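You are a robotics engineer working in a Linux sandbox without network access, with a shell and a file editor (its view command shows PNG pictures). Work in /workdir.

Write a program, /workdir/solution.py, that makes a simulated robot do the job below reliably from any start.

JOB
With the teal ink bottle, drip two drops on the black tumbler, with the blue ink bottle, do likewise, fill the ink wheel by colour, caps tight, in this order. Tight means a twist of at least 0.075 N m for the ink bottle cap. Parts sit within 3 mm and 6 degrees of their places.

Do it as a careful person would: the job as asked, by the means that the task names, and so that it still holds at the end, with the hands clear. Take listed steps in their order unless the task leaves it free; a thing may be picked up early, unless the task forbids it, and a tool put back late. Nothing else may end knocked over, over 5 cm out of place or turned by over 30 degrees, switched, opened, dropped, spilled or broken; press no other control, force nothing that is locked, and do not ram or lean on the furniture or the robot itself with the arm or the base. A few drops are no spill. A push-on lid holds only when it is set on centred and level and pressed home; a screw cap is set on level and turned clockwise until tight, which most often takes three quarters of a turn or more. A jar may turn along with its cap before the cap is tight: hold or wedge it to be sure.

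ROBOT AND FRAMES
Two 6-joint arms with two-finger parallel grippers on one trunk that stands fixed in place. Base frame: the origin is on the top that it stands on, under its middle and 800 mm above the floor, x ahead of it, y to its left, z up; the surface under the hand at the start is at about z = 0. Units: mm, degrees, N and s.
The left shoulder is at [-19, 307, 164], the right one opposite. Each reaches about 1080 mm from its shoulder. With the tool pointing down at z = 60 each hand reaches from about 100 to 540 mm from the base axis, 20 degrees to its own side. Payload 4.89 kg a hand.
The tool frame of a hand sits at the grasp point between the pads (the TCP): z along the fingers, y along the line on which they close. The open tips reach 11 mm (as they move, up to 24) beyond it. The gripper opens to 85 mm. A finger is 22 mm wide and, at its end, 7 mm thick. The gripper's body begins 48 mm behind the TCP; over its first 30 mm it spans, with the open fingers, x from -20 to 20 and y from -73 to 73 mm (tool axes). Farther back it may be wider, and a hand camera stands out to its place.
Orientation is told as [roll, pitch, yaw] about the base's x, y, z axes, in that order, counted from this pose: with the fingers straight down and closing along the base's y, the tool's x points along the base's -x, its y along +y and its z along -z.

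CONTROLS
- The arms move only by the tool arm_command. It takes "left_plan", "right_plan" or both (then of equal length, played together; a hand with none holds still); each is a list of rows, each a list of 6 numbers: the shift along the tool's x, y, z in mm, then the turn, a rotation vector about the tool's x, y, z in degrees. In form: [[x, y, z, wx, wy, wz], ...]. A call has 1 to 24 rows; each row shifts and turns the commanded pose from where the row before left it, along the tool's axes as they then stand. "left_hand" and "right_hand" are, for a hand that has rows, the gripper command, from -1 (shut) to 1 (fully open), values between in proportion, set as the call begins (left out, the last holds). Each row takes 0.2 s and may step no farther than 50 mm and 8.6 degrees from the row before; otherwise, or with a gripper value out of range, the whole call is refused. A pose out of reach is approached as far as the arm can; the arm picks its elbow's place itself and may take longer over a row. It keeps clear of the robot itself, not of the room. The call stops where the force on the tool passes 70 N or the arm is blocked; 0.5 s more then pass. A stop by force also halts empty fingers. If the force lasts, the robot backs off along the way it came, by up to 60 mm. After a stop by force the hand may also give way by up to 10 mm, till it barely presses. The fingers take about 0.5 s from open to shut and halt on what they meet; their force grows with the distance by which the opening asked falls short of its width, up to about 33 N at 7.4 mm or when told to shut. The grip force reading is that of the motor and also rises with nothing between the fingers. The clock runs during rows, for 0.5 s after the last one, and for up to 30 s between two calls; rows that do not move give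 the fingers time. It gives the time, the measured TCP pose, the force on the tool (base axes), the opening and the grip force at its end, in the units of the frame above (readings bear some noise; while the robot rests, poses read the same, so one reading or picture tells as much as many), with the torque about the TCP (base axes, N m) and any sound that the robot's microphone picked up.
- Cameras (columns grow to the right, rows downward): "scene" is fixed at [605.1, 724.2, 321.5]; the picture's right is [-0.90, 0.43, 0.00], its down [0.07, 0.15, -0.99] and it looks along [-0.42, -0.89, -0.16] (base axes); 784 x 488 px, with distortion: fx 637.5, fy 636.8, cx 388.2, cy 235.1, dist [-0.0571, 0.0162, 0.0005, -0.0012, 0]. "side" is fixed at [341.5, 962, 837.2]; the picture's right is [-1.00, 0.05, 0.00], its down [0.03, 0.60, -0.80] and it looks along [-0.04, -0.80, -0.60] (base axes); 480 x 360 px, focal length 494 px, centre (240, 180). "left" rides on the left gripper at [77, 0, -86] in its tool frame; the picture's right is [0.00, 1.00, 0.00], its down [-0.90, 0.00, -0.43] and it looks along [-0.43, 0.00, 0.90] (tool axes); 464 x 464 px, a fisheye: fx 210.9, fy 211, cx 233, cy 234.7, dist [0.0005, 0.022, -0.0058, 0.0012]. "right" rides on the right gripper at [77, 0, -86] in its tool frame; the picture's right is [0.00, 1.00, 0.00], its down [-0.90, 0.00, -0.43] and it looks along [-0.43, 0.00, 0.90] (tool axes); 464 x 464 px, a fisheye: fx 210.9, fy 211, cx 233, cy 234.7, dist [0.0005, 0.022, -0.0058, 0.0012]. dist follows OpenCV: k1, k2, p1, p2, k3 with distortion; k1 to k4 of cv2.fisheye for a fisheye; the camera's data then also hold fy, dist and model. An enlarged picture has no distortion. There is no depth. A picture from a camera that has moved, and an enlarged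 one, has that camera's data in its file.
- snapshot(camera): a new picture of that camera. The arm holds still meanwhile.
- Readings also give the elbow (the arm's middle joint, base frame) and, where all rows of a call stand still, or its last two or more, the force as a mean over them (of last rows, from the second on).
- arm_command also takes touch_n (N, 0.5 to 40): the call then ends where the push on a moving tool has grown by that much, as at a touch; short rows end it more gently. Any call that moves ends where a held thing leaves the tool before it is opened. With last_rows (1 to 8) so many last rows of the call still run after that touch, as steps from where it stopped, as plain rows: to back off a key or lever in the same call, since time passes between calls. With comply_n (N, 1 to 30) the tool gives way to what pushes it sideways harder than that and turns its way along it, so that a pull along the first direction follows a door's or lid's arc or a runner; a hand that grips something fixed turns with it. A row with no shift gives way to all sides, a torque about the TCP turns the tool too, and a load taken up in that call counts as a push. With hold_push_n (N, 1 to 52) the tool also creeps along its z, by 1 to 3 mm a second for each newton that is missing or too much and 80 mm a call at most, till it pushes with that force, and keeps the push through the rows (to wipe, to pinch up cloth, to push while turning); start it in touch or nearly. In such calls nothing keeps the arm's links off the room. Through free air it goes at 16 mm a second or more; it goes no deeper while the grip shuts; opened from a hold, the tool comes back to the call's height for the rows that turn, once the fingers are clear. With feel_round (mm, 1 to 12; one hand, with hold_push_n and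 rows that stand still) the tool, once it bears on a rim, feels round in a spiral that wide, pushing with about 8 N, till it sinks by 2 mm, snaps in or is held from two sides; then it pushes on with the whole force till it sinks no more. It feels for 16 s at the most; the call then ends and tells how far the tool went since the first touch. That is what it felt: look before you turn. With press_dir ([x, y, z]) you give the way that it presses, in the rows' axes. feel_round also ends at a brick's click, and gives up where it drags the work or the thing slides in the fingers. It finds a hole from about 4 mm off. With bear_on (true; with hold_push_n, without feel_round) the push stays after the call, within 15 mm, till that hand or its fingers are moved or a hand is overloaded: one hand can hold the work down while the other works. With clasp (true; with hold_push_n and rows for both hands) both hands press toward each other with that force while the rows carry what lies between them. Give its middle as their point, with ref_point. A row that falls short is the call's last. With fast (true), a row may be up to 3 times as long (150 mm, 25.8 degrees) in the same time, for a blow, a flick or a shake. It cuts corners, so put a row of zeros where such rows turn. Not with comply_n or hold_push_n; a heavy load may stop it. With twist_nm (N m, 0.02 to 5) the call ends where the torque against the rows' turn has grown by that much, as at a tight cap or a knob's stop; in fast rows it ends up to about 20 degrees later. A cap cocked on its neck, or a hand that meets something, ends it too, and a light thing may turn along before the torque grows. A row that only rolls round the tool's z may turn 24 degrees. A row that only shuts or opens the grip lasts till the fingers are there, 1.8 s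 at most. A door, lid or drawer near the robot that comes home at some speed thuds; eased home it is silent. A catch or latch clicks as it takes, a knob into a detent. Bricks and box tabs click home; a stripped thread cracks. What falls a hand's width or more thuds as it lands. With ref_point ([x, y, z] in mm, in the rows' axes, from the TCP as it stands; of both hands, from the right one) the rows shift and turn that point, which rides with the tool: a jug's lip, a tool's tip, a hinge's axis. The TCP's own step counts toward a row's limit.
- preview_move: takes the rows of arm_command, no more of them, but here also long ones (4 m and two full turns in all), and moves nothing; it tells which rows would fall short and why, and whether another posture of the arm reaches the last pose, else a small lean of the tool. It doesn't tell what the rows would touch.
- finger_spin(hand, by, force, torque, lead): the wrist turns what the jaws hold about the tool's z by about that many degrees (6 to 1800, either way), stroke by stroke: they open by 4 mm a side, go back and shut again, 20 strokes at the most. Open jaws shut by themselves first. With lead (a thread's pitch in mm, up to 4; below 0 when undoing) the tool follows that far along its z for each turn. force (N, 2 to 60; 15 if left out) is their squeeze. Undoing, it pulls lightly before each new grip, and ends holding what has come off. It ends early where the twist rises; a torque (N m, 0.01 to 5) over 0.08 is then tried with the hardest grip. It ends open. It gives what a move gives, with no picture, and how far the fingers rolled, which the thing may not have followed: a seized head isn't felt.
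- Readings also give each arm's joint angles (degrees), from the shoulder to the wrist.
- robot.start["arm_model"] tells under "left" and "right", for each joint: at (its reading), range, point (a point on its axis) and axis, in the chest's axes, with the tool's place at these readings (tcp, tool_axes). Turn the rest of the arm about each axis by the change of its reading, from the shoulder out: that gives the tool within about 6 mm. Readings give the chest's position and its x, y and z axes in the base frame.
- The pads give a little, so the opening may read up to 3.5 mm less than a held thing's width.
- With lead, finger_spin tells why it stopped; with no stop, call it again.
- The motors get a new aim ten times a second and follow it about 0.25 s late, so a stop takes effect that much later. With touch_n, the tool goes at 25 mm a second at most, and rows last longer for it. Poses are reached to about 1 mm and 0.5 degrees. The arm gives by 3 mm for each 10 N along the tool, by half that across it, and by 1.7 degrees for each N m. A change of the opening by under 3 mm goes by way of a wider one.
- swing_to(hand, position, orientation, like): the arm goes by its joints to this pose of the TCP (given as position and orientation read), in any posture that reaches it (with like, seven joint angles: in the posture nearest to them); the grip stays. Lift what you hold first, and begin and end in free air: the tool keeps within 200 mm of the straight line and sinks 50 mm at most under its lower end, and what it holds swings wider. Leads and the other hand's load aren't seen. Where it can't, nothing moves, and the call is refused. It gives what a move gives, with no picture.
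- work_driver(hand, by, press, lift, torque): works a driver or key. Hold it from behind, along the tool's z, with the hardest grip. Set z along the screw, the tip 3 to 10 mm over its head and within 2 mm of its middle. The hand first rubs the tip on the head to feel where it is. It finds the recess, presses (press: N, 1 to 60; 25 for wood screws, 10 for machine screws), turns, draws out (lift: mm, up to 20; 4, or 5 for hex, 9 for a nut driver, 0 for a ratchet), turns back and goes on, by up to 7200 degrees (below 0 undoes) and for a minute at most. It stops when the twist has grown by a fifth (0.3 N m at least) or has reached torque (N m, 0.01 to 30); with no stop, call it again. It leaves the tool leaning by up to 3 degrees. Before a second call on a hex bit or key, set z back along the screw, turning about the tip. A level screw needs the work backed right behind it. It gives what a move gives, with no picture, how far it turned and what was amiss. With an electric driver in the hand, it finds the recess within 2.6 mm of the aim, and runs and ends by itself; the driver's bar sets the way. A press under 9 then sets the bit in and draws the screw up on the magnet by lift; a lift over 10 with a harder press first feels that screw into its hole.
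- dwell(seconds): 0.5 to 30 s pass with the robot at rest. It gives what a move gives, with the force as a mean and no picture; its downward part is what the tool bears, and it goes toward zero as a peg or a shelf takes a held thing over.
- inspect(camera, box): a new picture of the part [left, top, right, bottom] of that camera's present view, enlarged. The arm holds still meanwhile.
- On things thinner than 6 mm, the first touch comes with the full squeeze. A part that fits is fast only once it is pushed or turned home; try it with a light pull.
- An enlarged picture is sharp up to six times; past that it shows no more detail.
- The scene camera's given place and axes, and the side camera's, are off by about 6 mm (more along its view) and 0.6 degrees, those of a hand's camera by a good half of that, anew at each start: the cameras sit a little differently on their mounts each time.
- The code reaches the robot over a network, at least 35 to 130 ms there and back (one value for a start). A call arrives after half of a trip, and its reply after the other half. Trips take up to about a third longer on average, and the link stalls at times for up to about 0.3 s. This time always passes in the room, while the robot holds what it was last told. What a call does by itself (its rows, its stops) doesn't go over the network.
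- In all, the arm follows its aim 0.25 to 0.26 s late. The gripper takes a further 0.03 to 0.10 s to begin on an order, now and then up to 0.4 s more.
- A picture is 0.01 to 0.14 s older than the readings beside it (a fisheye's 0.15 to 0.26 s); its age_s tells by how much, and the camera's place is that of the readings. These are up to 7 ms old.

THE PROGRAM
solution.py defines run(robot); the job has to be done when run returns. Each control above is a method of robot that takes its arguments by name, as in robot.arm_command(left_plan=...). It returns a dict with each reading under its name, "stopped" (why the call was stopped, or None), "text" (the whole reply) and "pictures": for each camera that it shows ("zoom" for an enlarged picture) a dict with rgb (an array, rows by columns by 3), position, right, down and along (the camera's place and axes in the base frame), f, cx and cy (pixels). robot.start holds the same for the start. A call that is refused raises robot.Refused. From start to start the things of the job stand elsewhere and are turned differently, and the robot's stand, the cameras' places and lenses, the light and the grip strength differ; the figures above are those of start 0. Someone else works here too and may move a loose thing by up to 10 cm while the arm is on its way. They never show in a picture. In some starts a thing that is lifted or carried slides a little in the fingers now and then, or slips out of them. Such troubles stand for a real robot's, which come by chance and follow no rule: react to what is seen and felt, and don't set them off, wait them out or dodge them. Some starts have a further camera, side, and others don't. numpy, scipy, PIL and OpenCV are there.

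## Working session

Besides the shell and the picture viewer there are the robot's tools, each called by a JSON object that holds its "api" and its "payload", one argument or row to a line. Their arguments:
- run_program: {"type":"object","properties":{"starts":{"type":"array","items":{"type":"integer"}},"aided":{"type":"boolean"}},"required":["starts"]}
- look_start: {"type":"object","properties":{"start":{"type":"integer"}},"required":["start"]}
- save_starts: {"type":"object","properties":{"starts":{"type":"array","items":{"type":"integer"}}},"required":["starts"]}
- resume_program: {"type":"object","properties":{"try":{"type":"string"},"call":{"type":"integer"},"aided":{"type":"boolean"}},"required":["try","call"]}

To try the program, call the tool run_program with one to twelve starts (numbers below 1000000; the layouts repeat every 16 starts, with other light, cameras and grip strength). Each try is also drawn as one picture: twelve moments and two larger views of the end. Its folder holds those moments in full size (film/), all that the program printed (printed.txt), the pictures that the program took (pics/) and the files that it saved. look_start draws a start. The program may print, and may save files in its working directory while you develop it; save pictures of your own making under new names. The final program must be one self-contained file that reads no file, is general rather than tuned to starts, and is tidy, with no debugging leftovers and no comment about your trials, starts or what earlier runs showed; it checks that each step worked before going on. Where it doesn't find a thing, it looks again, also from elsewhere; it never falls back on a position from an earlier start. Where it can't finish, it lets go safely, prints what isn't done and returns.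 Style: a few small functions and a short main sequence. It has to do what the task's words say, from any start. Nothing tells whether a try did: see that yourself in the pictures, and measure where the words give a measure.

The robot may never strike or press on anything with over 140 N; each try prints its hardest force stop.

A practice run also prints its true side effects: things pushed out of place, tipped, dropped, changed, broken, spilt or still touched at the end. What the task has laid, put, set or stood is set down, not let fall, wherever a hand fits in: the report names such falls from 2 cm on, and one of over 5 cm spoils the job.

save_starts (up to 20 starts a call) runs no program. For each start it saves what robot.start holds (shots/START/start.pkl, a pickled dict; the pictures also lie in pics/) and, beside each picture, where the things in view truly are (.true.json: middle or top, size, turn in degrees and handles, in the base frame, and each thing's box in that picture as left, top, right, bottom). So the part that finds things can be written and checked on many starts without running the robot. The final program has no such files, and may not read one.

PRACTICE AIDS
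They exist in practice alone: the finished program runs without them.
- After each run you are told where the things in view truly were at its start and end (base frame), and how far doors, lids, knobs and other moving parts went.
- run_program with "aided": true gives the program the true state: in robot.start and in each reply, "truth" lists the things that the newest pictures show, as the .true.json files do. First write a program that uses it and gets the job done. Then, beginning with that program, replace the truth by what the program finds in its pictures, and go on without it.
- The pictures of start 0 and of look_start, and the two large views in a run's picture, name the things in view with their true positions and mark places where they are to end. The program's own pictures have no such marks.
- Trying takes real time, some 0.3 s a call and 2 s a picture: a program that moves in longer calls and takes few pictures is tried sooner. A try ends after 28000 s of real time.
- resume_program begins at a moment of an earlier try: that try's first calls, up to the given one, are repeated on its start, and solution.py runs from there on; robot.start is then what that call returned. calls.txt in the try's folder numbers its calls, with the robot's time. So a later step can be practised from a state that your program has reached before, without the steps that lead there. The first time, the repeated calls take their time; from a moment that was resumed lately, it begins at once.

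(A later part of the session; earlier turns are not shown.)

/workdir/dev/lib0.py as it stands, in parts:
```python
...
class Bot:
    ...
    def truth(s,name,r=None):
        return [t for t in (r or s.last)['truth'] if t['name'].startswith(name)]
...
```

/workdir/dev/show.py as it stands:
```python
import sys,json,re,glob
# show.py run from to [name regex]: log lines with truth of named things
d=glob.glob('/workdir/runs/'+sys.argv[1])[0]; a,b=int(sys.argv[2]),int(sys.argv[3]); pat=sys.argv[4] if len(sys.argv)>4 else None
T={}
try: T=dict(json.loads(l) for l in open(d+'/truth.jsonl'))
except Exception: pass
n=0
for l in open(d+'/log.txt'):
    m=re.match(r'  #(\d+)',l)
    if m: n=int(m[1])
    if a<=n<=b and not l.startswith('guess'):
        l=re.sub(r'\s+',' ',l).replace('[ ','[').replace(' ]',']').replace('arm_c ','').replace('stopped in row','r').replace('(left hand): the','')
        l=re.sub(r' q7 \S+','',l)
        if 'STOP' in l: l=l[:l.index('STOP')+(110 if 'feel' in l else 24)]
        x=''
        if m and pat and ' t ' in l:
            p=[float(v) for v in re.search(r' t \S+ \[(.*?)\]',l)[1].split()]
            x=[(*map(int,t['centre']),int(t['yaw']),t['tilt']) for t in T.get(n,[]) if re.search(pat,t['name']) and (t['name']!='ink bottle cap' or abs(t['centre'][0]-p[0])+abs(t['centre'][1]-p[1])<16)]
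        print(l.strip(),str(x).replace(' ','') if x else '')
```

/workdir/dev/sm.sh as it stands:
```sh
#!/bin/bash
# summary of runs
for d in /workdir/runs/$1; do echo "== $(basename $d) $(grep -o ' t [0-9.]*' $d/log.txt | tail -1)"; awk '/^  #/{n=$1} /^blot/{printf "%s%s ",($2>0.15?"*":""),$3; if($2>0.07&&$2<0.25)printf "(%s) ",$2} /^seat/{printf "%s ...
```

{"api": "run_program", "payload": {
  "starts": [45,61,67,76,50,53,54,56],
  "aided": true
}}

```text
start 45: the program ran to its end; ended at 426 s after 234 calls; force stops 0; side effects: none; picture: runs/035_start45/film.png
truly, at the start (base frame, mm): teal ink bottle middle [208.0, -203.0, 43.0], turned -69.0 degrees; black tumbler middle [350.0, 135.0, 96.0], turned 0.0 degrees; blue ink bottle middle [245.0, -273.0, 43.0], turned 71.0 degrees; red ink bottle middle [285.0, -165.0, 43.0], turned 113.0 degrees; orange ink bottle middle [264.0, -219.0, 43.0], turned -79.0 degrees; yellow ink bottle middle [294.0, -274.0, 43.0], turned -92.0 degrees; green ink bottle middle [422.0, -329.0, 43.0], turned 163.0 degrees; purple ink bottle middle [217.0, -331.0, 43.0], turned -67.0 degrees; pink ink bottle middle [176.0, -394.0, 43.0], turned 95.0 degrees; white ink bottle middle [194.0, -87.0, 43.0], turned -57.0 degrees; ink bottle cap middle [158.0, -179.0, 17.0], turned -87.0 degrees; ink bottle cap middle [162.0, -233.0, 17.0], turned -90.0 degrees; alcohol spray bottle trigger middle [649.0, -550.0, 180.0], turned to -0.0 degrees (shut 0.0, open 20.0); white tumbler middle [675.0, -439.0, 285.0], turned -90.0 degrees; pink foam arm middle [675.0, -435.0, 175.0], turned -90.0 degrees; heat gun switch middle [368.0, -563.0, 49.0], slid to 0.0 (shut 0.0, open 16.0)
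truly, at the end (base frame, mm): teal ink bottle middle [197.0, 3.0, 43.0], turned -158.0 degrees; black tumbler middle [350.0, 134.0, 96.0], turned 0.0 degrees; blue ink bottle middle [147.0, 23.0, 43.0], turned -39.0 degrees; red ink bottle middle [285.0, -165.0, 43.0], turned 113.0 degrees; orange ink bottle middle [264.0, -219.0, 43.0], turned -79.0 degrees; yellow ink bottle middle [294.0, -274.0, 43.0], turned -92.0 degrees; green ink bottle middle [422.0, -329.0, 43.0], turned 163.0 degrees; purple ink bottle middle [217.0, -331.0, 43.0], turned -67.0 degrees; pink ink bottle middle [176.0, -394.0, 43.0], turned 95.0 degrees; white ink bottle middle [194.0, -87.0, 43.0], turned -57.0 degrees; ink bottle cap middle [158.0, -179.0, 17.0], turned -87.0 degrees; ink bottle cap middle [162.0, -233.0, 17.0], turned -90.0 degrees; ink bottle cap middle [194.0, -87.0, 73.0], turned -57.0 degrees; ink bottle cap middle [285.0, -165.0, 73.0], turned 113.0 degrees; turner arm middle [350.0, 245.0, 96.0], turned 0.0 degrees; ink bottle cap middle [264.0, -219.0, 73.0], turned -79.0 degrees
truly, parts that move: alcohol spray bottle trigger turns from 0 (shut) to 20 (open) degrees: -0 at the start, -0 to -0 on the way, -0 at the end; heat gun switch slides from 0 (shut) to 16 (open) mm: 0 at the start, 0 to 0 on the way, 0 at the end; drive socket turns from 0 (shut) to 360 (open) degrees: 375.7 at the start, 375.7 to 5453.6 on the way, 5453.6 at the end
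Trouble: something is in the way of the fingers
Trouble: something is in the way of the fingers
Trouble: something is in the way of the fingers
Trouble: something is in the way of the fingers
Not done: dripping the blue ink, seating the red bottle, seating the orange bottle, seating the yellow bottle, seating the green bottle, seating the teal bottle, seating the blue bottle, seating the purple bottle, seating the pink bottle, seating the white bottle, tightening the red cap, tightening the orange cap, tightening the yellow cap, tightening the green cap, tightening the teal cap, tightening the blue cap, tightening the purple cap, tightening the pink cap, tightening the white cap

start 61: the program ran to its end; ended at 442 s after 247 calls; force stops 0; side effects: none; picture: runs/035_start61/film.png
truly, at the start (base frame, mm): teal ink bottle middle [208.0, -203.0, 43.0], turned -69.0 degrees; black tumbler middle [350.0, 135.0, 96.0], turned 0.0 degrees; blue ink bottle middle [245.0, -273.0, 43.0], turned 71.0 degrees; red ink bottle middle [285.0, -165.0, 43.0], turned 113.0 degrees; orange ink bottle middle [264.0, -219.0, 43.0], turned -79.0 degrees; yellow ink bottle middle [294.0, -274.0, 43.0], turned -92.0 degrees; green ink bottle middle [422.0, -329.0, 43.0], turned 163.0 degrees; purple ink bottle middle [217.0, -331.0, 43.0], turned -67.0 degrees; pink ink bottle middle [176.0, -394.0, 43.0], turned 95.0 degrees; white ink bottle middle [194.0, -87.0, 43.0], turned -57.0 degrees; ink bottle cap middle [158.0, -179.0, 17.0], turned -87.0 degrees; ink bottle cap middle [162.0, -233.0, 17.0], turned -90.0 degrees; lid middle [535.0, -180.0, 83.0], turned -65.0 degrees; dial middle [550.0, -120.0, 48.0], turned to 0.0 degrees (shut 0.0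, open 355.0); ink bottle cap middle [299.0, -397.0, 73.0], turned -106.0 degrees; kitchen timer middle [550.0, -120.0, 17.0], turned -90.0 degrees
truly, at the end (base frame, mm): teal ink bottle middle [188.0, 4.0, 43.0], turned -148.0 degrees; black tumbler middle [350.0, 134.0, 96.0], turned 180.0 degrees; blue ink bottle middle [138.0, 23.0, 43.0], turned -180.0 degrees; red ink bottle middle [285.0, -165.0, 43.0], turned 113.0 degrees; orange ink bottle middle [264.0, -219.0, 43.0], turned -79.0 degrees; yellow ink bottle middle [294.0, -274.0, 43.0], turned -92.0 degrees; green ink bottle middle [422.0, -329.0, 43.0], turned 163.0 degrees; purple ink bottle middle [217.0, -331.0, 43.0], turned -67.0 degrees; pink ink bottle middle [176.0, -394.0, 43.0], turned 95.0 degrees; white ink bottle middle [194.0, -87.0, 43.0], turned -57.0 degrees; ink bottle cap middle [158.0, -179.0, 17.0], turned -87.0 degrees; ink bottle cap middle [162.0, -233.0, 17.0], turned -90.0 degrees; ink bottle cap middle [194.0, -87.0, 73.0], turned -57.0 degrees; ink bottle cap middle [285.0, -165.0, 73.0], turned 113.0 degrees; turner arm middle [350.0, 245.0, 96.0], turned 180.0 degrees; ink bottle cap middle [264.0, -219.0, 73.0], turned -79.0 degrees
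truly, parts that move: dial turns from 0 (shut) to 355 (open) degrees: 0 at the start, 0 to 0 on the way, 0 at the end; drive socket turns from 0 (shut) to 360 (open) degrees: 366.1 at the start, 366.1 to 5901.2 on the way, 5901.2 at the end
Trouble: something is in the way of the fingers
Trouble: something is in the way of the fingers
Trouble: something is in the way of the fingers
Trouble: something is in the way of the fingers
Not done: dripping the blue ink, seating the red bottle, seating the orange bottle, seating the yellow bottle, seating the green bottle, seating the teal bottle, seating the blue bottle, seating the purple bottle, seating the pink bottle, seating the white bottle, tightening the red cap, tightening the orange cap, tightening the yellow cap, tightening the green cap, tightening the teal cap, tightening the blue cap, tightening the purple cap, tightening the pink cap, tightening the white cap

start 67: the program ran to its end; ended at 728 s after 447 calls; force stops 0; side effects: parchment was pushed out of place; parchment is still touched; picture: runs/035_start67/film.png
truly, at the start (base frame, mm): teal ink bottle middle [211.0, -201.0, 43.0], turned -71.0 degrees; black tumbler middle [350.0, 135.0, 96.0], turned 0.0 degrees; blue ink bottle middle [229.0, -267.0, 43.0], turned 103.0 degrees; red ink bottle middle [285.0, -148.0, 43.0], turned -112.0 degrees; orange ink bottle middle [380.0, -323.0, 43.0], turned -82.0 degrees; yellow ink bottle middle [302.0, -270.0, 43.0], turned -87.0 degrees; green ink bottle middle [256.0, -326.0, 43.0], turned -86.0 degrees; purple ink bottle middle [201.0, -318.0, 43.0], turned -85.0 degrees; pink ink bottle middle [186.0, -387.0, 43.0], turned -52.0 degrees; white ink bottle middle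 [183.0, -105.0, 43.0], turned -110.0 degrees; ink bottle cap middle [162.0, -175.0, 17.0], turned -90.0 degrees; ink bottle cap middle [162.0, -243.0, 17.0], turned -93.0 degrees; ink bottle cap middle [201.0, -318.0, 73.0], turned -85.0 degrees; ink bottle cap middle [256.0, -326.0, 73.0], turned -86.0 degrees; ink bottle cap middle [186.0, -387.0, 73.0], turned -52.0 degrees; ink bottle cap middle [302.0, -270.0, 73.0], turned -87.0 degrees
truly, at the end (base frame, mm): teal ink bottle middle [471.0, -221.0, 55.0], turned -154.0 degrees; black tumbler middle [350.0, 134.0, 96.0], turned -180.0 degrees; blue ink bottle middle [446.0, -251.0, 55.0], turned 38.0 degrees; red ink bottle middle [373.0, -164.0, 55.0], turned -107.0 degrees; orange ink bottle middle [408.0, -145.0, 55.0], turned -48.0 degrees; yellow ink bottle middle [446.0, -152.0, 55.0], turned -91.0 degrees; green ink bottle middle [471.0, -182.0, 55.0], turned -138.0 degrees; purple ink bottle middle [407.0, -257.0, 55.0], turned -34.0 degrees; pink ink bottle middle [374.0, -238.0, 55.0], turned 58.0 degrees; white ink bottle middle [361.0, -201.0, 55.0], turned -106.0 degrees; ink bottle cap middle [471.0, -221.0, 85.0], turned 66.0 degrees; ink bottle cap middle [446.0, -251.0, 85.0], turned -162.0 degrees; ink bottle cap middle [361.0, -201.0, 85.0], turned -106.0 degrees; ink bottle cap middle [374.0, -238.0, 85.0], turned 58.0 degrees; ink bottle cap middle [373.0, -164.0, 85.0], turned -107.0 degrees; ink bottle cap middle [407.0, -257.0, 85.0], turned -34.0 degrees
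truly, parts that move: drive socket turns from 0 (shut) to 360 (open) degrees: 565.9 at the start, 565.9 to 3634.9 on the way, 3634.9 at the end; dial turns from 0 (shut) to 355 (open) degrees: 0 at the start, 0 to 0 on the way, 0 at the end
Done.

start 76: the program ran to its end; ended at 759 s after 471 calls; force stops 0; side effects: none; picture: runs/035_start76/film.png
truly, at the start (base frame, mm): teal ink bottle middle [215.0, -200.0, 43.0], turned -72.0 degrees; black tumbler middle [350.0, 135.0, 96.0], turned 0.0 degrees; blue ink bottle middle [206.0, -254.0, 43.0], turned -70.0 degrees; red ink bottle middle [297.0, -142.0, 43.0], turned -142.0 degrees; orange ink bottle middle [274.0, -198.0, 43.0], turned -85.0 degrees; yellow ink bottle middle [345.0, -324.0, 43.0], turned -14.0 degrees; green ink bottle middle [290.0, -264.0, 43.0], turned -96.0 degrees; purple ink bottle middle [207.0, -316.0, 43.0], turned -89.0 degrees; pink ink bottle middle [238.0, -409.0, 13.0], turned -93.0 degrees; white ink bottle middle [232.0, -142.0, 43.0], turned -84.0 degrees; ink bottle cap middle [167.0, -173.0, 17.0], turned -91.0 degrees; ink bottle cap middle [157.0, -229.0, 17.0], turned -90.0 degrees; white tumbler middle [675.0, -439.0, 285.0], turned -90.0 degrees; pink foam arm middle [675.0, -435.0, 175.0], turned -90.0 degrees; lid middle [535.0, -180.0, 83.0], turned -65.0 degrees; alcohol spray bottle trigger middle [649.0, -550.0, 180.0], turned to -0.0 degrees (shut 0.0, open 20.0)
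truly, at the end (base frame, mm): teal ink bottle middle [470.0, -221.0, 55.0], turned -174.0 degrees; black tumbler middle [350.0, 134.0, 96.0], turned 179.0 degrees; blue ink bottle middle [445.0, -251.0, 55.0], turned -122.0 degrees; red ink bottle middle [374.0, -165.0, 55.0], turned -151.0 degrees; orange ink bottle middle [408.0, -145.0, 55.0], turned -118.0 degrees; yellow ink bottle middle [446.0, -152.0, 55.0], turned -91.0 degrees; green ink bottle middle [471.0, -182.0, 55.0], turned -92.0 degrees; purple ink bottle middle [406.0, -258.0, 55.0], turned -91.0 degrees; pink ink bottle middle [373.0, -238.0, 55.0], turned 1.0 degrees; white ink bottle middle [360.0, -201.0, 55.0], turned -92.0 degrees; ink bottle cap middle [445.0, -251.0, 85.0], turned -69.0 degrees; ink bottle cap middle [470.0, -221.0, 85.0], turned 53.0 degrees; ink bottle cap middle [360.0, -201.0, 85.0], turned -92.0 degrees; ink bottle cap middle [373.0, -238.0, 85.0], turned 1.0 degrees; ink bottle cap middle [374.0, -165.0, 85.0], turned -151.0 degrees; ink bottle cap middle [406.0, -258.0, 85.0], turned -91.0 degrees
truly, parts that move: alcohol spray bottle trigger turns from 0 (shut) to 20 (open) degrees: -0 at the start, -0 to -0 on the way, -0 at the end; drive socket turns from 0 (shut) to 360 (open) degrees: 601.9 at the start, 601.9 to 8863.1 on the way, 8863.1 at the end; dial turns from 0 (shut) to 355 (open) degrees: 0 at the start, 0 to 0 on the way, 0 at the end
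Trouble: no loose cap is in sight
Done.

start 50: the program ran to its end; ended at 757 s after 462 calls; force stops 0; side effects: none; picture: runs/035_start50/film.png
truly, at the start (base frame, mm): teal ink bottle middle [223.0, -201.0, 43.0], turned -82.0 degrees; black tumbler middle [350.0, 135.0, 96.0], turned 0.0 degrees; blue ink bottle middle [211.0, -258.0, 43.0], turned -70.0 degrees; red ink bottle middle [275.0, -173.0, 43.0], turned 78.0 degrees; orange ink bottle middle [363.0, -347.0, 43.0], turned -89.0 degrees; yellow ink bottle middle [297.0, -229.0, 43.0], turned -81.0 degrees; green ink bottle middle [283.0, -277.0, 43.0], turned -88.0 degrees; purple ink bottle middle [184.0, -313.0, 43.0], turned -62.0 degrees; pink ink bottle middle [234.0, -380.0, 43.0], turned 95.0 degrees; white ink bottle middle [187.0, -99.0, 43.0], turned -85.0 degrees; ink bottle cap middle [180.0, -166.0, 17.0], turned -101.0 degrees; ink bottle cap middle [162.0, -233.0, 17.0], turned -90.0 degrees; ink bottle cap middle [184.0, -313.0, 73.0], turned -62.0 degrees; ink bottle cap middle [234.0, -380.0, 73.0], turned 95.0 degrees; ink bottle cap middle [283.0, -277.0, 73.0], turned -88.0 degrees; ink bottle cap middle [299.0, -397.0, 73.0], turned -106.0 degrees
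truly, at the end (base frame, mm): teal ink bottle middle [471.0, -221.0, 55.0], turned -152.0 degrees; black tumbler middle [350.0, 134.0, 96.0], turned 180.0 degrees; blue ink bottle middle [445.0, -251.0, 55.0], turned -35.0 degrees; red ink bottle middle [373.0, -164.0, 55.0], turned 107.0 degrees; orange ink bottle middle [408.0, -145.0, 55.0], turned -119.0 degrees; yellow ink bottle middle [446.0, -152.0, 55.0], turned -91.0 degrees; green ink bottle middle [471.0, -182.0, 55.0], turned -175.0 degrees; purple ink bottle middle [407.0, -257.0, 55.0], turned -111.0 degrees; pink ink bottle middle [373.0, -238.0, 55.0], turned -159.0 degrees; white ink bottle middle [360.0, -201.0, 55.0], turned -91.0 degrees; ink bottle cap middle [471.0, -221.0, 85.0], turned 75.0 degrees; ink bottle cap middle [445.0, -251.0, 85.0], turned -68.0 degrees; ink bottle cap middle [360.0, -201.0, 85.0], turned -91.0 degrees; ink bottle cap middle [373.0, -238.0, 85.0], turned -159.0 degrees; ink bottle cap middle [373.0, -164.0, 85.0], turned 107.0 degrees; ink bottle cap middle [407.0, -257.0, 85.0], turned -111.0 degrees
truly, parts that move: drive socket turns from 0 (shut) to 360 (open) degrees: 332.2 at the start, 332.2 to 7909.9 on the way, 7909.9 at the end; dial turns from 0 (shut) to 355 (open) degrees: 0 at the start, 0 to 0 on the way, 0 at the end
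Trouble: no loose cap is in sight
Trouble: no loose cap is in sight
Done.

start 53: the program ran to its end; ended at 1015 s after 640 calls; force stops 0; side effects: none; picture: runs/035_start53/film.png
truly, at the start (base frame, mm): teal ink bottle middle [224.0, -153.0, 43.0], turned -77.0 degrees; black tumbler middle [350.0, 185.0, 96.0], turned 0.0 degrees; blue ink bottle middle [217.0, -203.0, 43.0], turned -77.0 degrees; red ink bottle middle [243.0, -95.0, 43.0], turned -123.0 degrees; orange ink bottle middle [343.0, -280.0, 43.0], turned -33.0 degrees; yellow ink bottle middle [300.0, -185.0, 43.0], turned -94.0 degrees; green ink bottle middle [261.0, -278.0, 43.0], turned 132.0 degrees; purple ink bottle middle [184.0, -272.0, 43.0], turned -109.0 degrees; pink ink bottle middle [205.0, -361.0, 43.0], turned -116.0 degrees; white ink bottle middle [185.0, -60.0, 43.0], turned -57.0 degrees; ink bottle cap middle [178.0, -122.0, 17.0], turned -96.0 degrees; ink bottle cap middle [172.0, -173.0, 17.0], turned -96.0 degrees; lid middle [535.0, -130.0, 83.0], turned -65.0 degrees; green foam arm middle [675.0, -276.0, 175.0], turned -90.0 degrees; lid middle [535.0, -205.0, 83.0], turned -92.0 degrees; dial middle [550.0, -70.0, 48.0], turned to 0.0 degrees (shut 0.0, open 355.0)
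truly, at the end (base frame, mm): teal ink bottle middle [472.0, -170.0, 55.0], turned -31.0 degrees; black tumbler middle [350.0, 184.0, 96.0], turned -180.0 degrees; blue ink bottle middle [448.0, -199.0, 55.0], turned -54.0 degrees; red ink bottle middle [374.0, -115.0, 55.0], turned -92.0 degrees; orange ink bottle middle [408.0, -95.0, 55.0], turned 23.0 degrees; yellow ink bottle middle [446.0, -100.0, 55.0], turned -89.0 degrees; green ink bottle middle [472.0, -130.0, 55.0], turned 77.0 degrees; purple ink bottle middle [409.0, -207.0, 55.0], turned -104.0 degrees; pink ink bottle middle [376.0, -188.0, 55.0], turned -66.0 degrees; white ink bottle middle [361.0, -152.0, 55.0], turned -56.0 degrees; ink bottle cap middle [448.0, -199.0, 85.0], turned 129.0 degrees; ink bottle cap middle [472.0, -170.0, 85.0], turned 56.0 degrees; ink bottle cap middle [361.0, -152.0, 85.0], turned -56.0 degrees; ink bottle cap middle [376.0, -188.0, 85.0], turned -66.0 degrees; ink bottle cap middle [374.0, -115.0, 85.0], turned -92.0 degrees; ink bottle cap middle [409.0, -207.0, 85.0], turned -104.0 degrees
truly, parts that move: dial turns from 0 (shut) to 355 (open) degrees: 0 at the start, 0 to 0 on the way, 0 at the end; drive socket turns from 0 (shut) to 360 (open) degrees: 9431.9 at the start, 9431.9 to 9742.7 on the way, 9742.7 at the end
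Trouble: stopped in row 17 (left hand): the held thing left the tool; the commanded pose is now the measured one
Trouble: stopped in row 1 (left hand): the held thing left the tool; the commanded pose is now the measured one
Trouble: a thing has slipped in the fingers
Done.

start 54: the program ran to its end; ended at 749 s after 456 calls; force stops 0; side effects: none; picture: runs/035_start54/film.png
truly, at the start (base frame, mm): teal ink bottle middle [211.0, -201.0, 43.0], turned -71.0 degrees; black tumbler middle [350.0, 135.0, 96.0], turned 0.0 degrees; blue ink bottle middle [211.0, -258.0, 43.0], turned -70.0 degrees; red ink bottle middle [289.0, -163.0, 43.0], turned 6.0 degrees; orange ink bottle middle [285.0, -217.0, 43.0], turned 136.0 degrees; yellow ink bottle middle [361.0, -337.0, 43.0], turned -89.0 degrees; green ink bottle middle [270.0, -273.0, 43.0], turned -77.0 degrees; purple ink bottle middle [154.0, -296.0, 43.0], turned -72.0 degrees; pink ink bottle middle [215.0, -377.0, 43.0], turned -105.0 degrees; white ink bottle middle [196.0, -129.0, 43.0], turned -98.0 degrees; ink bottle cap middle [162.0, -175.0, 17.0], turned -90.0 degrees; ink bottle cap middle [162.0, -233.0, 17.0], turned -90.0 degrees; ink bottle cap middle [270.0, -273.0, 73.0], turned -77.0 degrees; ink bottle cap middle [215.0, -377.0, 73.0], turned -105.0 degrees; ink bottle cap middle [285.0, -217.0, 73.0], turned 136.0 degrees; ink bottle cap middle [154.0, -296.0, 73.0], turned -72.0 degrees
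truly, at the end (base frame, mm): teal ink bottle middle [471.0, -221.0, 55.0], turned -165.0 degrees; black tumbler middle [350.0, 134.0, 96.0], turned -180.0 degrees; blue ink bottle middle [446.0, -251.0, 55.0], turned -124.0 degrees; red ink bottle middle [374.0, -165.0, 55.0], turned 9.0 degrees; orange ink bottle middle [408.0, -145.0, 55.0], turned 103.0 degrees; yellow ink bottle middle [446.0, -152.0, 55.0], turned -151.0 degrees; green ink bottle middle [471.0, -182.0, 55.0], turned -80.0 degrees; purple ink bottle middle [407.0, -257.0, 55.0], turned -91.0 degrees; pink ink bottle middle [374.0, -238.0, 55.0], turned 30.0 degrees; white ink bottle middle [360.0, -202.0, 55.0], turned -90.0 degrees; ink bottle cap middle [446.0, -251.0, 85.0], turned 177.0 degrees; ink bottle cap middle [471.0, -221.0, 85.0], turned -69.0 degrees; ink bottle cap middle [360.0, -202.0, 85.0], turned -90.0 degrees; ink bottle cap middle [374.0, -165.0, 85.0], turned 9.0 degrees; ink bottle cap middle [374.0, -238.0, 85.0], turned 30.0 degrees; ink bottle cap middle [408.0, -145.0, 85.0], turned 103.0 degrees
truly, parts that move: drive socket turns from 0 (shut) to 360 (open) degrees: 305.2 at the start, 305.2 to 8223.7 on the way, 8223.7 at the end; dial turns from 0 (shut) to 355 (open) degrees: 0 at the start, 0 to 0 on the way, 0 at the end
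Trouble: the cap does not go on its neck
Done.

start 56: the program ran to its end; ended at 595 s after 369 calls; force stops 0; side effects: none; picture: runs/035_start56/film.png
truly, at the start (base frame, mm): teal ink bottle middle [215.0, -184.0, 43.0], turned -45.0 degrees; black tumbler middle [350.0, 135.0, 96.0], turned 0.0 degrees; blue ink bottle middle [239.0, -271.0, 43.0], turned 30.0 degrees; red ink bottle middle [305.0, -148.0, 43.0], turned -68.0 degrees; orange ink bottle middle [277.0, -208.0, 43.0], turned -79.0 degrees; yellow ink bottle middle [380.0, -329.0, 43.0], turned -92.0 degrees; green ink bottle middle [282.0, -328.0, 43.0], turned 162.0 degrees; purple ink bottle middle [166.0, -299.0, 43.0], turned -100.0 degrees; pink ink bottle middle [204.0, -391.0, 43.0], turned -164.0 degrees; white ink bottle middle [185.0, -121.0, 43.0], turned -85.0 degrees; ink bottle cap middle [160.0, -182.0, 17.0], turned -64.0 degrees; ink bottle cap middle [162.0, -233.0, 17.0], turned -90.0 degrees; ink bottle cap middle [299.0, -397.0, 73.0], turned -106.0 degrees; ink bottle cap middle [282.0, -328.0, 73.0], turned 162.0 degrees; ink bottle cap middle [380.0, -329.0, 73.0], turned -92.0 degrees; ink bottle cap middle [204.0, -391.0, 73.0], turned -164.0 degrees
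truly, at the end (base frame, mm): teal ink bottle middle [471.0, -221.0, 55.0], turned -148.0 degrees; black tumbler middle [350.0, 134.0, 96.0], turned 0.0 degrees; blue ink bottle middle [447.0, -251.0, 55.0], turned 64.0 degrees; red ink bottle middle [374.0, -165.0, 55.0], turned -30.0 degrees; orange ink bottle middle [408.0, -145.0, 55.0], turned -81.0 degrees; yellow ink bottle middle [447.0, -152.0, 55.0], turned -156.0 degrees; green ink bottle middle [472.0, -182.0, 55.0], turned 157.0 degrees; purple ink bottle middle [408.0, -257.0, 55.0], turned -151.0 degrees; pink ink bottle middle [374.0, -238.0, 55.0], turned -31.0 degrees; white ink bottle middle [361.0, -201.0, 55.0], turned -90.0 degrees; ink bottle cap middle [471.0, -221.0, 85.0], turned 81.0 degrees; ink bottle cap middle [447.0, -251.0, 85.0], turned 140.0 degrees; ink bottle cap middle [361.0, -201.0, 85.0], turned -90.0 degrees; ink bottle cap middle [374.0, -165.0, 85.0], turned -30.0 degrees; ink bottle cap middle [374.0, -238.0, 85.0], turned -31.0 degrees; ink bottle cap middle [408.0, -145.0, 85.0], turned -81.0 degrees
truly, parts that move: drive socket turns from 0 (shut) to 360 (open) degrees: 580.7 at the start, 580.7 to 3221.6 on the way, 3221.6 at the end; dial turns from 0 (shut) to 355 (open) degrees: 0 at the start, 0 to 0 on the way, 0 at the end
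Done.
```

```bash
cd /workdir; dev/sm.sh '035_*' | grep -v '^$' | cut -c1-260; for d in runs/035_*; do echo $d; grep '^colour.*None' $d/log.txt | sed -E 's/ +/ /g' | awk -F']' '{printf "%s%s| ", $2, $4}' | cut -c1-600; echo; done
```

```text
== 035_start45  t 426.4
6.1 7.3 *9.6 12.3 12.2 *14.6 
   #123 something is in the way of the fingers
   #161 something is in the way of the fingers
   #195 something is in the way of the fingers
   #232 something is in the way of the fingers
== 035_start50  t 756.6
7.0 6.9 *10.9 *13.1 5.3 5.2 7.6 7.8 *11.2 *13.4 te:0 bl:-1 wh:0 re:0 ye:0 gr:-0 pu:0 or:0 pi:-1 CAPt:10 
   #303 no loose cap is in sight
   #343 no loose cap is in sight
CAPb:16 CAPb:10 Tre:0 Tor:0 Tye:0 Tgr:0 Tte:0 Tbl:0 Tpu:0 Tpi:0 Twh:0 
== 035_start53  t 1015.4
   #100 stopped in row 17 (left hand): the held thing left the tool; the comma
   #239 stopped in row 1 (left hand): the held thing left the tool; the comman
   #315 a thing has slipped in the fingers
7.3 8.4 *11.9 *16.5 *9.1 *15.5 te:0 bl:0 wh:0 re:-0 ye:0 pu:0 gr:-0 or:0 pi:0 CAPt:10 CAPb:10 Tre:0 Tor:0 Tye:0 Tgr:0 Tte:0 Tbl:-0 Tpu:0 Tpi:0 Twh:0 
== 035_start54  t 748.8
8.0 7.9 *10.9 *14.5 8.1 7.6 *11.6 *14.3 te:0 bl:-0 wh:-0 re:0 or:0 gr:-0 pu:-0 ye:-0 pi:0 CAPt:16 CAPt:16 CAPt:16 CAPt:16 CAPt:16 CAPt:16 CAPt:16 CAPt:16 CAPt:16 CAPt:16 CAPt:16 CAPt:16 CAPt:16 CAPt:16 CAPt:16 CAPt:16 CAPt:16 CAPt:16 
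   #318 the cap does not go on its neck
CAPt:10 CAPb:10 Tre:0 Tor:0 Tye:0 Tgr:0 Tte:1 Tbl:1 Tpu:0 Tpi:0 Twh:0 
== 035_start56  t 595.0
7.0 6.2 7.0 *9.8 *13.9 *9.4 *14.0 te:0 bl:0 wh:0 re:-0 or:0 pu:-0 gr:0 ye:11 pi:-0 CAPt:3 CAPb:16 CAPb:10 Tre:0 Tor:0 Tye:0 Tgr:0 Tte:0 Tbl:0 Tpu:0 Tpi:0 Twh:0 
== 035_start61  t 441.5
*7.3 12.1 11.3 *17.2 
   #113 something is in the way of the fingers
   #162 something is in the way of the fingers
   #209 something is in the way of the fingers
   #245 something is in the way of the fingers
== 035_start67  t 727.9
5.6 5.7 *8.5 10.4 10.6 *12.7 5.7 5.6 *8.1 11.0 10.3 *12.4 te:-0 bl:3 wh:-0 re:-0 ye:0 pu:-0 or:-0 gr:0 pi:-0 CAPt:16 CAPt:16 CAPt:16 CAPt:16 CAPt:16 CAPt:10 CAPb:17 CAPb:16 CAPb:10 Tre:0 Tor:0 Tye:0 Tgr:0 Tte:0 Tbl:0 Tpu:0 Tpi:0 Twh:1 
== 035_start76  t 759.0
*10.9 12.4 12.5 *16.4 *10.8 12.5 12.7 *16.3 te:13 bl:0 wh:-0 re:0 or:5 gr:-0 pu:-0 ye:-0 pi:-0 CAPt:16 CAPt:16 CAPt:16 CAPt:10 
   #352 no loose cap is in sight
CAPb:10 Tre:0 Tor:0 Tye:0 Tgr:0 Tte:1 Tbl:0 Tpu:0 Tpi:0 Twh:0 
runs/035_start45
 0.46 [ 158.36 -178.96 0. |  0.4 [ 161.96 -233.31 0. |  0.63 [ 161.82 -232.46 34. |  0.46 [ 162.12 -233.46 0. | 

runs/035_start50
 0.45 [ 179.54 -165.92 0. |  0.43 [ 161.58 -233.17 0. |  0.23 [ 348.82 -446.16 0. |  0.28 [ 346.45 -450.79 34. |  0.09 [ 530.23 -239.21 34. |  0.15 [ 487.95 -417.08 34. |  0.15 [ 542.3 -405.25 34. |  0.29 [ 345.48 -451.44 34. |  0.33 [ 393.71 -390.57 34. |  0.23 [ 391.67 -391.34 0. |  0.26 [ 491.1 -401.28 10.6 |  0.43 [ 161.41 -232.97 0. |  0.28 [ 346.35 -450.65 34. |  0.24 [ 348.52 -446.52 0. |  0.13 [ 539.37 -406.48 34. |  0.32 [ 342.52 -455.14 10.6 |  0.23 [ 391.92 -391.51 0. |  0.14 [ 485.34 -419.69 34. |  0.29 [ 398.01 -387.34 10.6 |  0.38 [ 393.86 -391.85 34. |  0.29 [ 472.13 -414.15 10.

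runs/035_start53
 0.45 [ 171.62 -172.11 0. |  0.44 [ 178.16 -121.49 0. |  0.27 [ 178.12 -504.51 10.6 |  0.28 [ 346.5 -400.69 34. |  0.17 [ 181.96 -512.4 0. |  0.27 [ 182.86 -514.6 34. |  0.25 [ 347.68 -395.97 0. |  0.21 [ 396.96 -344.07 0. |  0.12 [ 482.54 -376.66 0. |  0.13 [ 546.76 -343.52 0. |  0.37 [ 397.15 -343.24 34. |  0.23 [ 213.21 -324.92 0. |  0.01 [ 220.16 -403.25 0. |  0.14 [ 476.57 -401.65 34. |  0.14 [ 476.17 -396.16 34. |  0.31 [ 470.91 -426.27 10.6 |  0.18 [ 552.04 -356.67 34. |  0.18 [ 552.13 -356.57 34. |  0.14 [ 487.62 -368.97 34. |  0.28 [ 480.96 -356.87 10.6 |  0.28 [ 481.17 -357.46 10.6 |

runs/035_start54
 0.46 [ 162.49 -175.55 0. |  0.38 [ 162.48 -233.75 0. |  0.57 [ 163.32 -233.7 34. |  0.48 [ 162.49 -233.78 0. | 

runs/035_start56
 0.48 [ 160.96 -181.09 0. |  0.48 [ 162.86 -232.88 0. | 

runs/035_start61
 0.47 [ 158.64 -178.32 0. |  0.4 [ 162.51 -232.97 0. |  0.61 [ 162.35 -232.2 34. |  0.44 [ 162.5 -233.04 0. |  0.23 [ 349.41 -446.76 0. |  0.27 [ 347.11 -451.15 34. |  0.07 [ 531.82 -239.22 34. |  0.34 [ 343.26 -455.55 10.6 |  0.09 [ 531.15 -239.26 34. |  0.24 [ 392.8 -391.58 0. |  0.43 [ 162.22 -232.77 0. |  0.24 [ 349.15 -446.78 0. |  0.28 [ 346.88 -451.33 34. |  0.29 [ 346.17 -451.62 34. |  0.33 [ 343.46 -455.63 10.6 |  0.33 [ 344.17 -455.79 10.6 |  0.45 [ 162.41 -232.98 0. | 

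runs/035_start67
 0.41 [ 161.82 -241.62 0. |  0.47 [ 161.74 -173.88 0. |  0.25 [ 348.45 -445.72 0. |  0.28 [ 346.43 -450.28 34. |  0.3 [ 159.58 -250.85 10.6 |  0.18 [ 547.99 -403.91 34. |  0.14 [ 491.16 -413.08 34. |  0.08 [ 521.01 -255.51 34. |  0.13 [ 480.07 -442.73 0. |  0.29 [ 346.14 -450.72 34. |  0.64 [ 161.85 -240.71 34. | 

runs/035_start76
 0.44 [ 166.9 -173.45 0. |  0.49 [ 157.04 -229.59 0. |  0.22 [ 349.39 -447.08 0. |  0.27 [ 346.46 -451.92 34. |  0.12 [ 540.03 -391.76 34. |  0.27 [ 354.97 -351.77 0. |  0.31 [ 343.57 -455.63 10.6 |  0.14 [ 485.41 -419.58 34. |  0.09 [ 530.77 -239.91 34. |  0.46 [ 167. -173.17 0. | 
```

View /workdir/runs/035_start67/film.png

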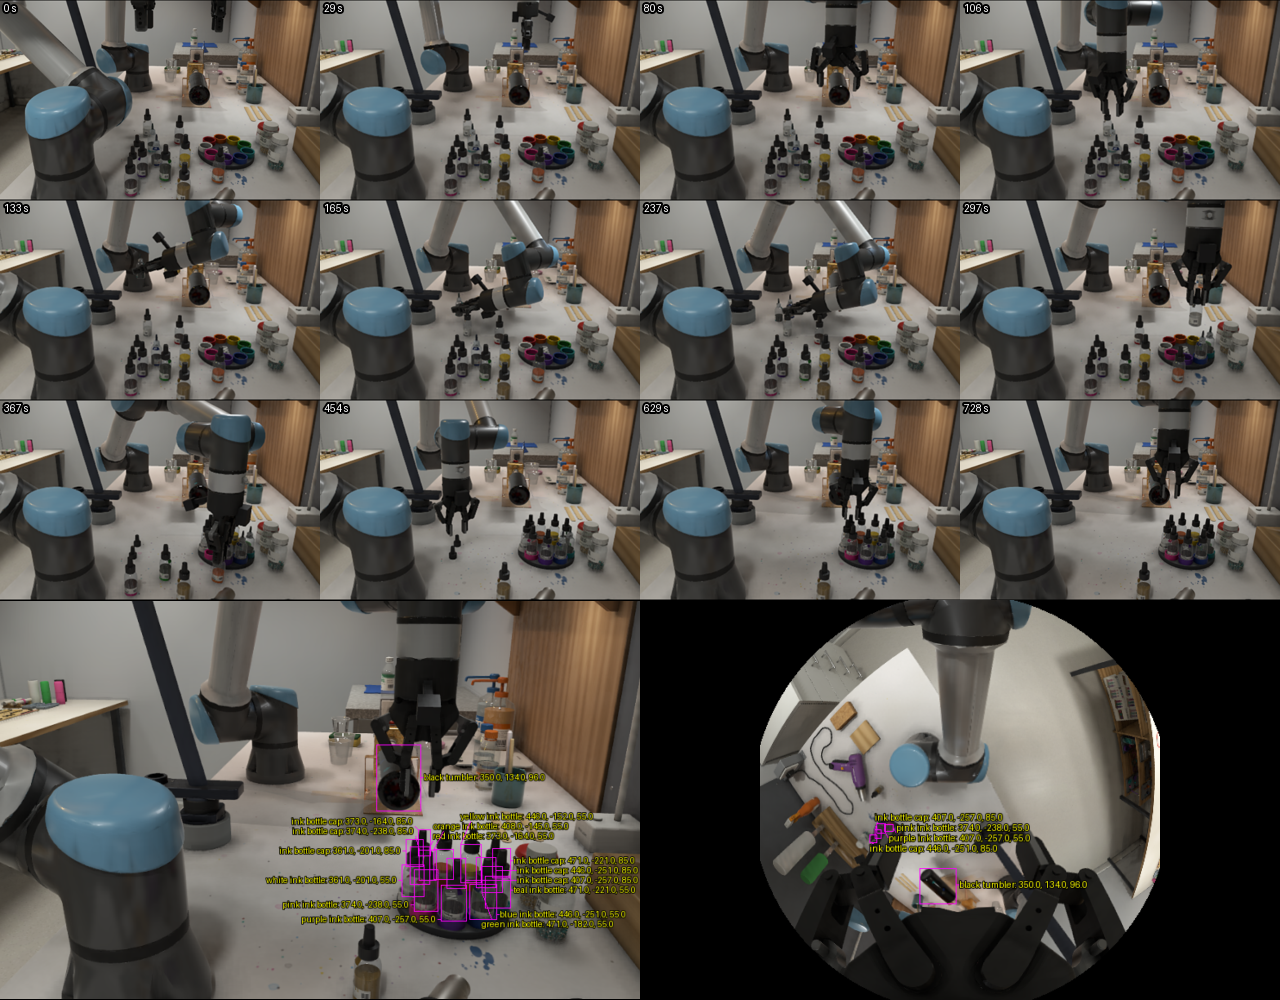

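```bash
cd /workdir && python3 - <<'E'
import json
T=dict(json.loads(l) for l in open('/workdir/runs/035_start67/truth.jsonl'))
last=None
names=set()
for n in sorted(T):
    names|={t['name'] for t in T[n]}
    p=[(t['centre'],t['yaw'],t['tilt'],t.get('size')) for t in T[n] if 'parch' in t['name']]
    if p and p!=last: print(n,p); last=p
print(names)
E
grep -n 'None' runs/035_start67/log.txt | grep locate | cut -c1-150; grep -h parch shots/*/pics/*.true.json | head -2 | cut -c1-200
```

```text
411:locate cap None 0.68 [ 161.74 -173.88    0.  ] [ 161.4 -174.     0. ] [0. 0. 1.]
447:locate cap None 0.58 [ 161.85 -240.71   34.  ] [ 161.45 -240.42   34.  ] [-0. -0. -1.]
460:locate cap None 0.57 [216.18   7.83  10.6 ] [185.33  15.92  10.6 ] [ 0.95 -0.31 -0.  ]
474:locate cap None 0.6 [195.51  15.35   0.  ] [201.18  17.91   0.  ] [0. 0. 1.]Traceback (most recent call last):
  File "<stdin>", line 7, in <module>
KeyError: 'yaw'
```

```bash
cd /workdir && python3 - <<'E'
import json
T=dict(json.loads(l) for l in open('/workdir/runs/035_start67/truth.jsonl'))
last=None
names=set()
for n in sorted(T):
    names|={t['name'] for t in T[n]}
    p=[{k:v for k,v in t.items() if k not in ('box','boxes')} for t in T[n] if 'parch' in t['name']]
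    if p and p!=last: print(n,str(p)[:400]); last=p
E
python3 dev/show.py 035_start67 447 480 'cap' | cut -c1-150 | grep -v inspect | sed -E 's/ F \[[^]]*\] M [-0-9.]+//'
```

```text
3 [{'name': 'parchment sheet', 'centre': [365.0, 89.0, 1.0], 'corners': [[529.0, -94.0, 5.0], [506.0, 290.0, 0.0], [202.0, 272.0, 0.0], [224.0, -112.0, 5.0]], 'top_z': 5.0, 'own_corners': [[202.0, 272.0, 0.0], [224.0, -112.0, 5.0], [529.0, -94.0, 5.0], [506.0, 290.0, 0.0]], 'lies_open': 1.0}]
333 [{'name': 'parchment sheet', 'centre': [365.0, 89.0, 1.0], 'corners': [[530.0, -93.0, 5.0], [506.0, 290.0, 0.0], [202.0, 272.0, 0.0], [225.0, -112.0, 4.0]], 'top_z': 5.0, 'own_corners': [[202.0, 272.0, 0.0], [225.0, -112.0, 4.0], [530.0, -93.0, 5.0], [506.0, 290.0, 0.0]], 'lies_open': 1.0}]
334 [{'name': 'parchment sheet', 'centre': [365.0, 89.0, 1.0], 'corners': [[529.0, -93.0, 5.0], [505.0, 290.0, 0.0], [201.0, 271.0, 0.0], [224.0, -113.0, 5.0]], 'top_z': 5.0, 'own_corners': [[201.0, 271.0, 0.0], [224.0, -113.0, 5.0], [529.0, -93.0, 5.0], [505.0, 290.0, 0.0]], 'lies_open': 1.0}]
335 [{'name': 'parchment sheet', 'centre': [346.0, 67.0, 46.0], 'corners': [[500.0, -124.0, 38.0], [480.0, 254.0, 0.0], [179.0, 248.0, 29.0], [230.0, -117.0, 111.0]], 'top_z': 132.0, 'own_corners': [[179.0, 248.0, 29.0], [230.0, -117.0, 111.0], [500.0, -124.0, 38.0], [480.0, 254.0, 0.0]], 'lies_open': 0.87}]
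336 [{'name': 'parchment sheet', 'centre': [299.0, 26.0, 113.0], 'corners': [[470.0, 77.0, 0.0], [236.0, 237.0, 26.0], [191.0, -103.0, 192.0], [308.0, -205.0, 158.0]], 'top_z': 277.0, 'own_corners': [[236.0, 237.0, 26.0], [191.0, -103.0, 192.0], [308.0, -205.0, 158.0], [470.0, 77.0, 0.0]], 'lies_open': 0.52}]
338 [{'name': 'parchment sheet', 'centre': [148.0, 82.0, 147.0], 'corners': [[365.0, 111.0, 204.0], [67.0, 220.0, 0.0], [-42.0, 64.0, 68.0], [265.0, 31.0, 297.0]], 'top_z': 310.0, 'own_corners': [[15.0, 57.0, 0.0], [293.0, 87.0, 202.0], [365.0, 111.0, 204.0], [67.0, 220.0, 0.0]], 'lies_open': 0.43}]
339 [{'name': 'parchment sheet', 'centre': [150.0, 82.0, 146.0], 'corners': [[367.0, 111.0, 201.0], [67.0, 220.0, 0.0], [-40.0, 64.0, 68.0], [267.0, 32.0, 296.0]], 'top_z': 309.0, 'own_corners': [[17.0, 56.0, 0.0], [295.0, 88.0, 201.0], [367.0, 111.0, 201.0], [67.0, 220.0, 0.0]], 'lies_open': 0.43}]
340 [{'name': 'parchment sheet', 'centre': [109.0, 79.0, 91.0], 'corners': [[312.0, 137.0, 73.0], [-60.0, 192.0, 0.0], [-87.0, 45.0, 64.0], [272.0, 34.0, 201.0]], 'top_z': 210.0, 'own_corners': [[-22.0, 129.0, 0.0], [291.0, 84.0, 102.0], [312.0, 137.0, 73.0], [-60.0, 192.0, 0.0]], 'lies_open': 0.45}]
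341 [{'name': 'parchment sheet', 'centre': [104.0, 81.0, 76.0], 'corners': [[302.0, 142.0, 41.0], [-77.0, 190.0, 0.0], [-92.0, 46.0, 61.0], [277.0, 31.0, 165.0]], 'top_z': 179.0, 'own_corners': [[-32.0, 138.0, 0.0], [288.0, 84.0, 74.0], [302.0, 142.0, 41.0], [-77.0, 190.0, 0.0]], 'lies_open': 0.46}]
342 [{'name': 'parchment sheet', 'centre': [104.0, 80.0, 77.0], 'corners': [[302.0, 138.0, 39.0], [-76.0, 189.0, 0.0], [-92.0, 46.0, 61.0], [277.0, 31.0, 166.0]], 'top_z': 180.0, 'own_corners': [[-32.0, 138.0, 0.0], [289.0, 84.0, 75.0], [302.0, 138.0, 39.0], [-76.0, 189.0, 0.0]], 'lies_open': 0.45}]
343 [{'name': 'parchment sheet', 'centre': [157.0, 127.0, 130.0], 'corners': [[374.0, 127.0, 181.0], [315.0, 195.0, 222.0], [-25.0, 103.0, 38.0], [25.0, 16.0, 78.0]], 'top_z': 285.0, 'own_corners': [[27.0, 19.0, 46.0], [283.0, 68.0, 264.0], [374.0, 127.0, 181.0], [106.0, 228.0, 0.0]], 'lies_open': 0.39}]
344 [{'name': 'parchment sheet', 'centre': [102.0, 116.0, 31.0], 'corners': [[331.0, 127.0, 28.0], [72.0, 281.0, 0.0], [-129.0, 96.0, 7.0], [258.0, 30.0, 29.0]], 'top_z': 88.0, 'own_corners': [[-129.0, 96.0, 7.0], [72.0, 281.0, 0.0], [331.0, 127.0, 28.0], [142.0, 234.0, 0.0]], 'lies_open': 0.54}]
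345 [{'name': 'parchment sheet', 'centre': [102.0, 117.0, 31.0], 'corners': [[331.0, 131.0, 29.0], [71.0, 282.0, 0.0], [-129.0, 93.0, 7.0], [259.0, 34.0, 28.0]], 'top_z': 88.0, 'own_corners': [[-129.0, 93.0, 7.0], [71.0, 282.0, 0.0], [331.0, 131.0, 29.0], [140.0, 237.0, 0.0]], 'lies_open': 0.54}]
346 [{'name': 'parchment sheet', 'centre': [102.0, 119.0, 31.0], 'corners': [[334.0, 132.0, 31.0], [73.0, 281.0, 0.0], [-131.0, 83.0, 10.0], [270.0, 44.0, 29.0]], 'top_z': 89.0, 'own_corners': [[-131.0, 83.0, 10.0], [73.0, 281.0, 0.0], [334.0, 132.0, 31.0], [124.0, 247.0, 0.0]], 'lies_open': 0.54}]
347 [{'name': 'parchment sheet', 'centre': [101.0, 122.0, 31.0], 'corners': [[279.0, 58.0, 43.0], [332.0, 142.0, 35.0], [68.0, 284.0, 0.0], [-113.0, 60.0, 25.0]], 'top_z': 87.0, 'own_corners': [[-131.0, 81.0, 9.0], [68.0, 284.0, 0.0], [332.0, 142.0, 35.0], [123.0, 248.0, 0.0]], 'lies_open': 0.54}]
348 [{'name': 'parchment sheet', 'centre': [101.0, 122.0, 31.0], 'corners': [[332.0, 141.0, 33.0], [68.0, 284.0, 0.0], [-131.0, 81.0, 9.0], [265.0, 48.0, 25.0]], 'top_z': 88.0, 'own_corners': [[-131.0, 81.0, 9.0], [68.0, 284.0, 0.0], [332.0, 141.0, 33.0], [123.0, 248.0, 0.0]], 'lies_open': 0.54}]
352 [{'name': 'parchment sheet', 'centre': [101.0, 123.0, 30.0], 'corners': [[332.0, 146.0, 26.0], [66.0, 286.0, 0.0], [-131.0, 81.0, 10.0], [266.0, 49.0, 21.0]], 'top_z': 88.0, 'own_corners': [[-131.0, 81.0, 10.0], [66.0, 286.0, 0.0], [332.0, 146.0, 26.0], [122.0, 249.0, 0.0]], 'lies_open': 0.55}]
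353 [{'name': 'parchment sheet', 'centre': [101.0, 122.0, 30.0], 'corners': [[333.0, 140.0, 32.0], [70.0, 283.0, 0.0], [-131.0, 81.0, 10.0], [271.0, 49.0, 28.0]], 'top_z': 88.0, 'own_corners': [[-131.0, 81.0, 10.0], [70.0, 283.0, 0.0], [333.0, 140.0, 32.0], [122.0, 249.0, 0.0]], 'lies_open': 0.54}]
354 [{'name': 'parchment sheet', 'centre': [101.0, 122.0, 31.0], 'corners': [[280.0, 56.0, 41.0], [333.0, 140.0, 34.0], [70.0, 283.0, 0.0], [-117.0, 64.0, 20.0]], 'top_z': 88.0, 'own_corners': [[-131.0, 81.0, 9.0], [70.0, 283.0, 0.0], [333.0, 140.0, 34.0], [122.0, 249.0, 0.0]], 'lies_open': 0.54}]
#447 plan=5 t 727.9 [360.2 -201.8 190.1] [-0.4 0.4 87.1] w 24.3 g 0.0 [(361,-201,85,-106,0)]
```

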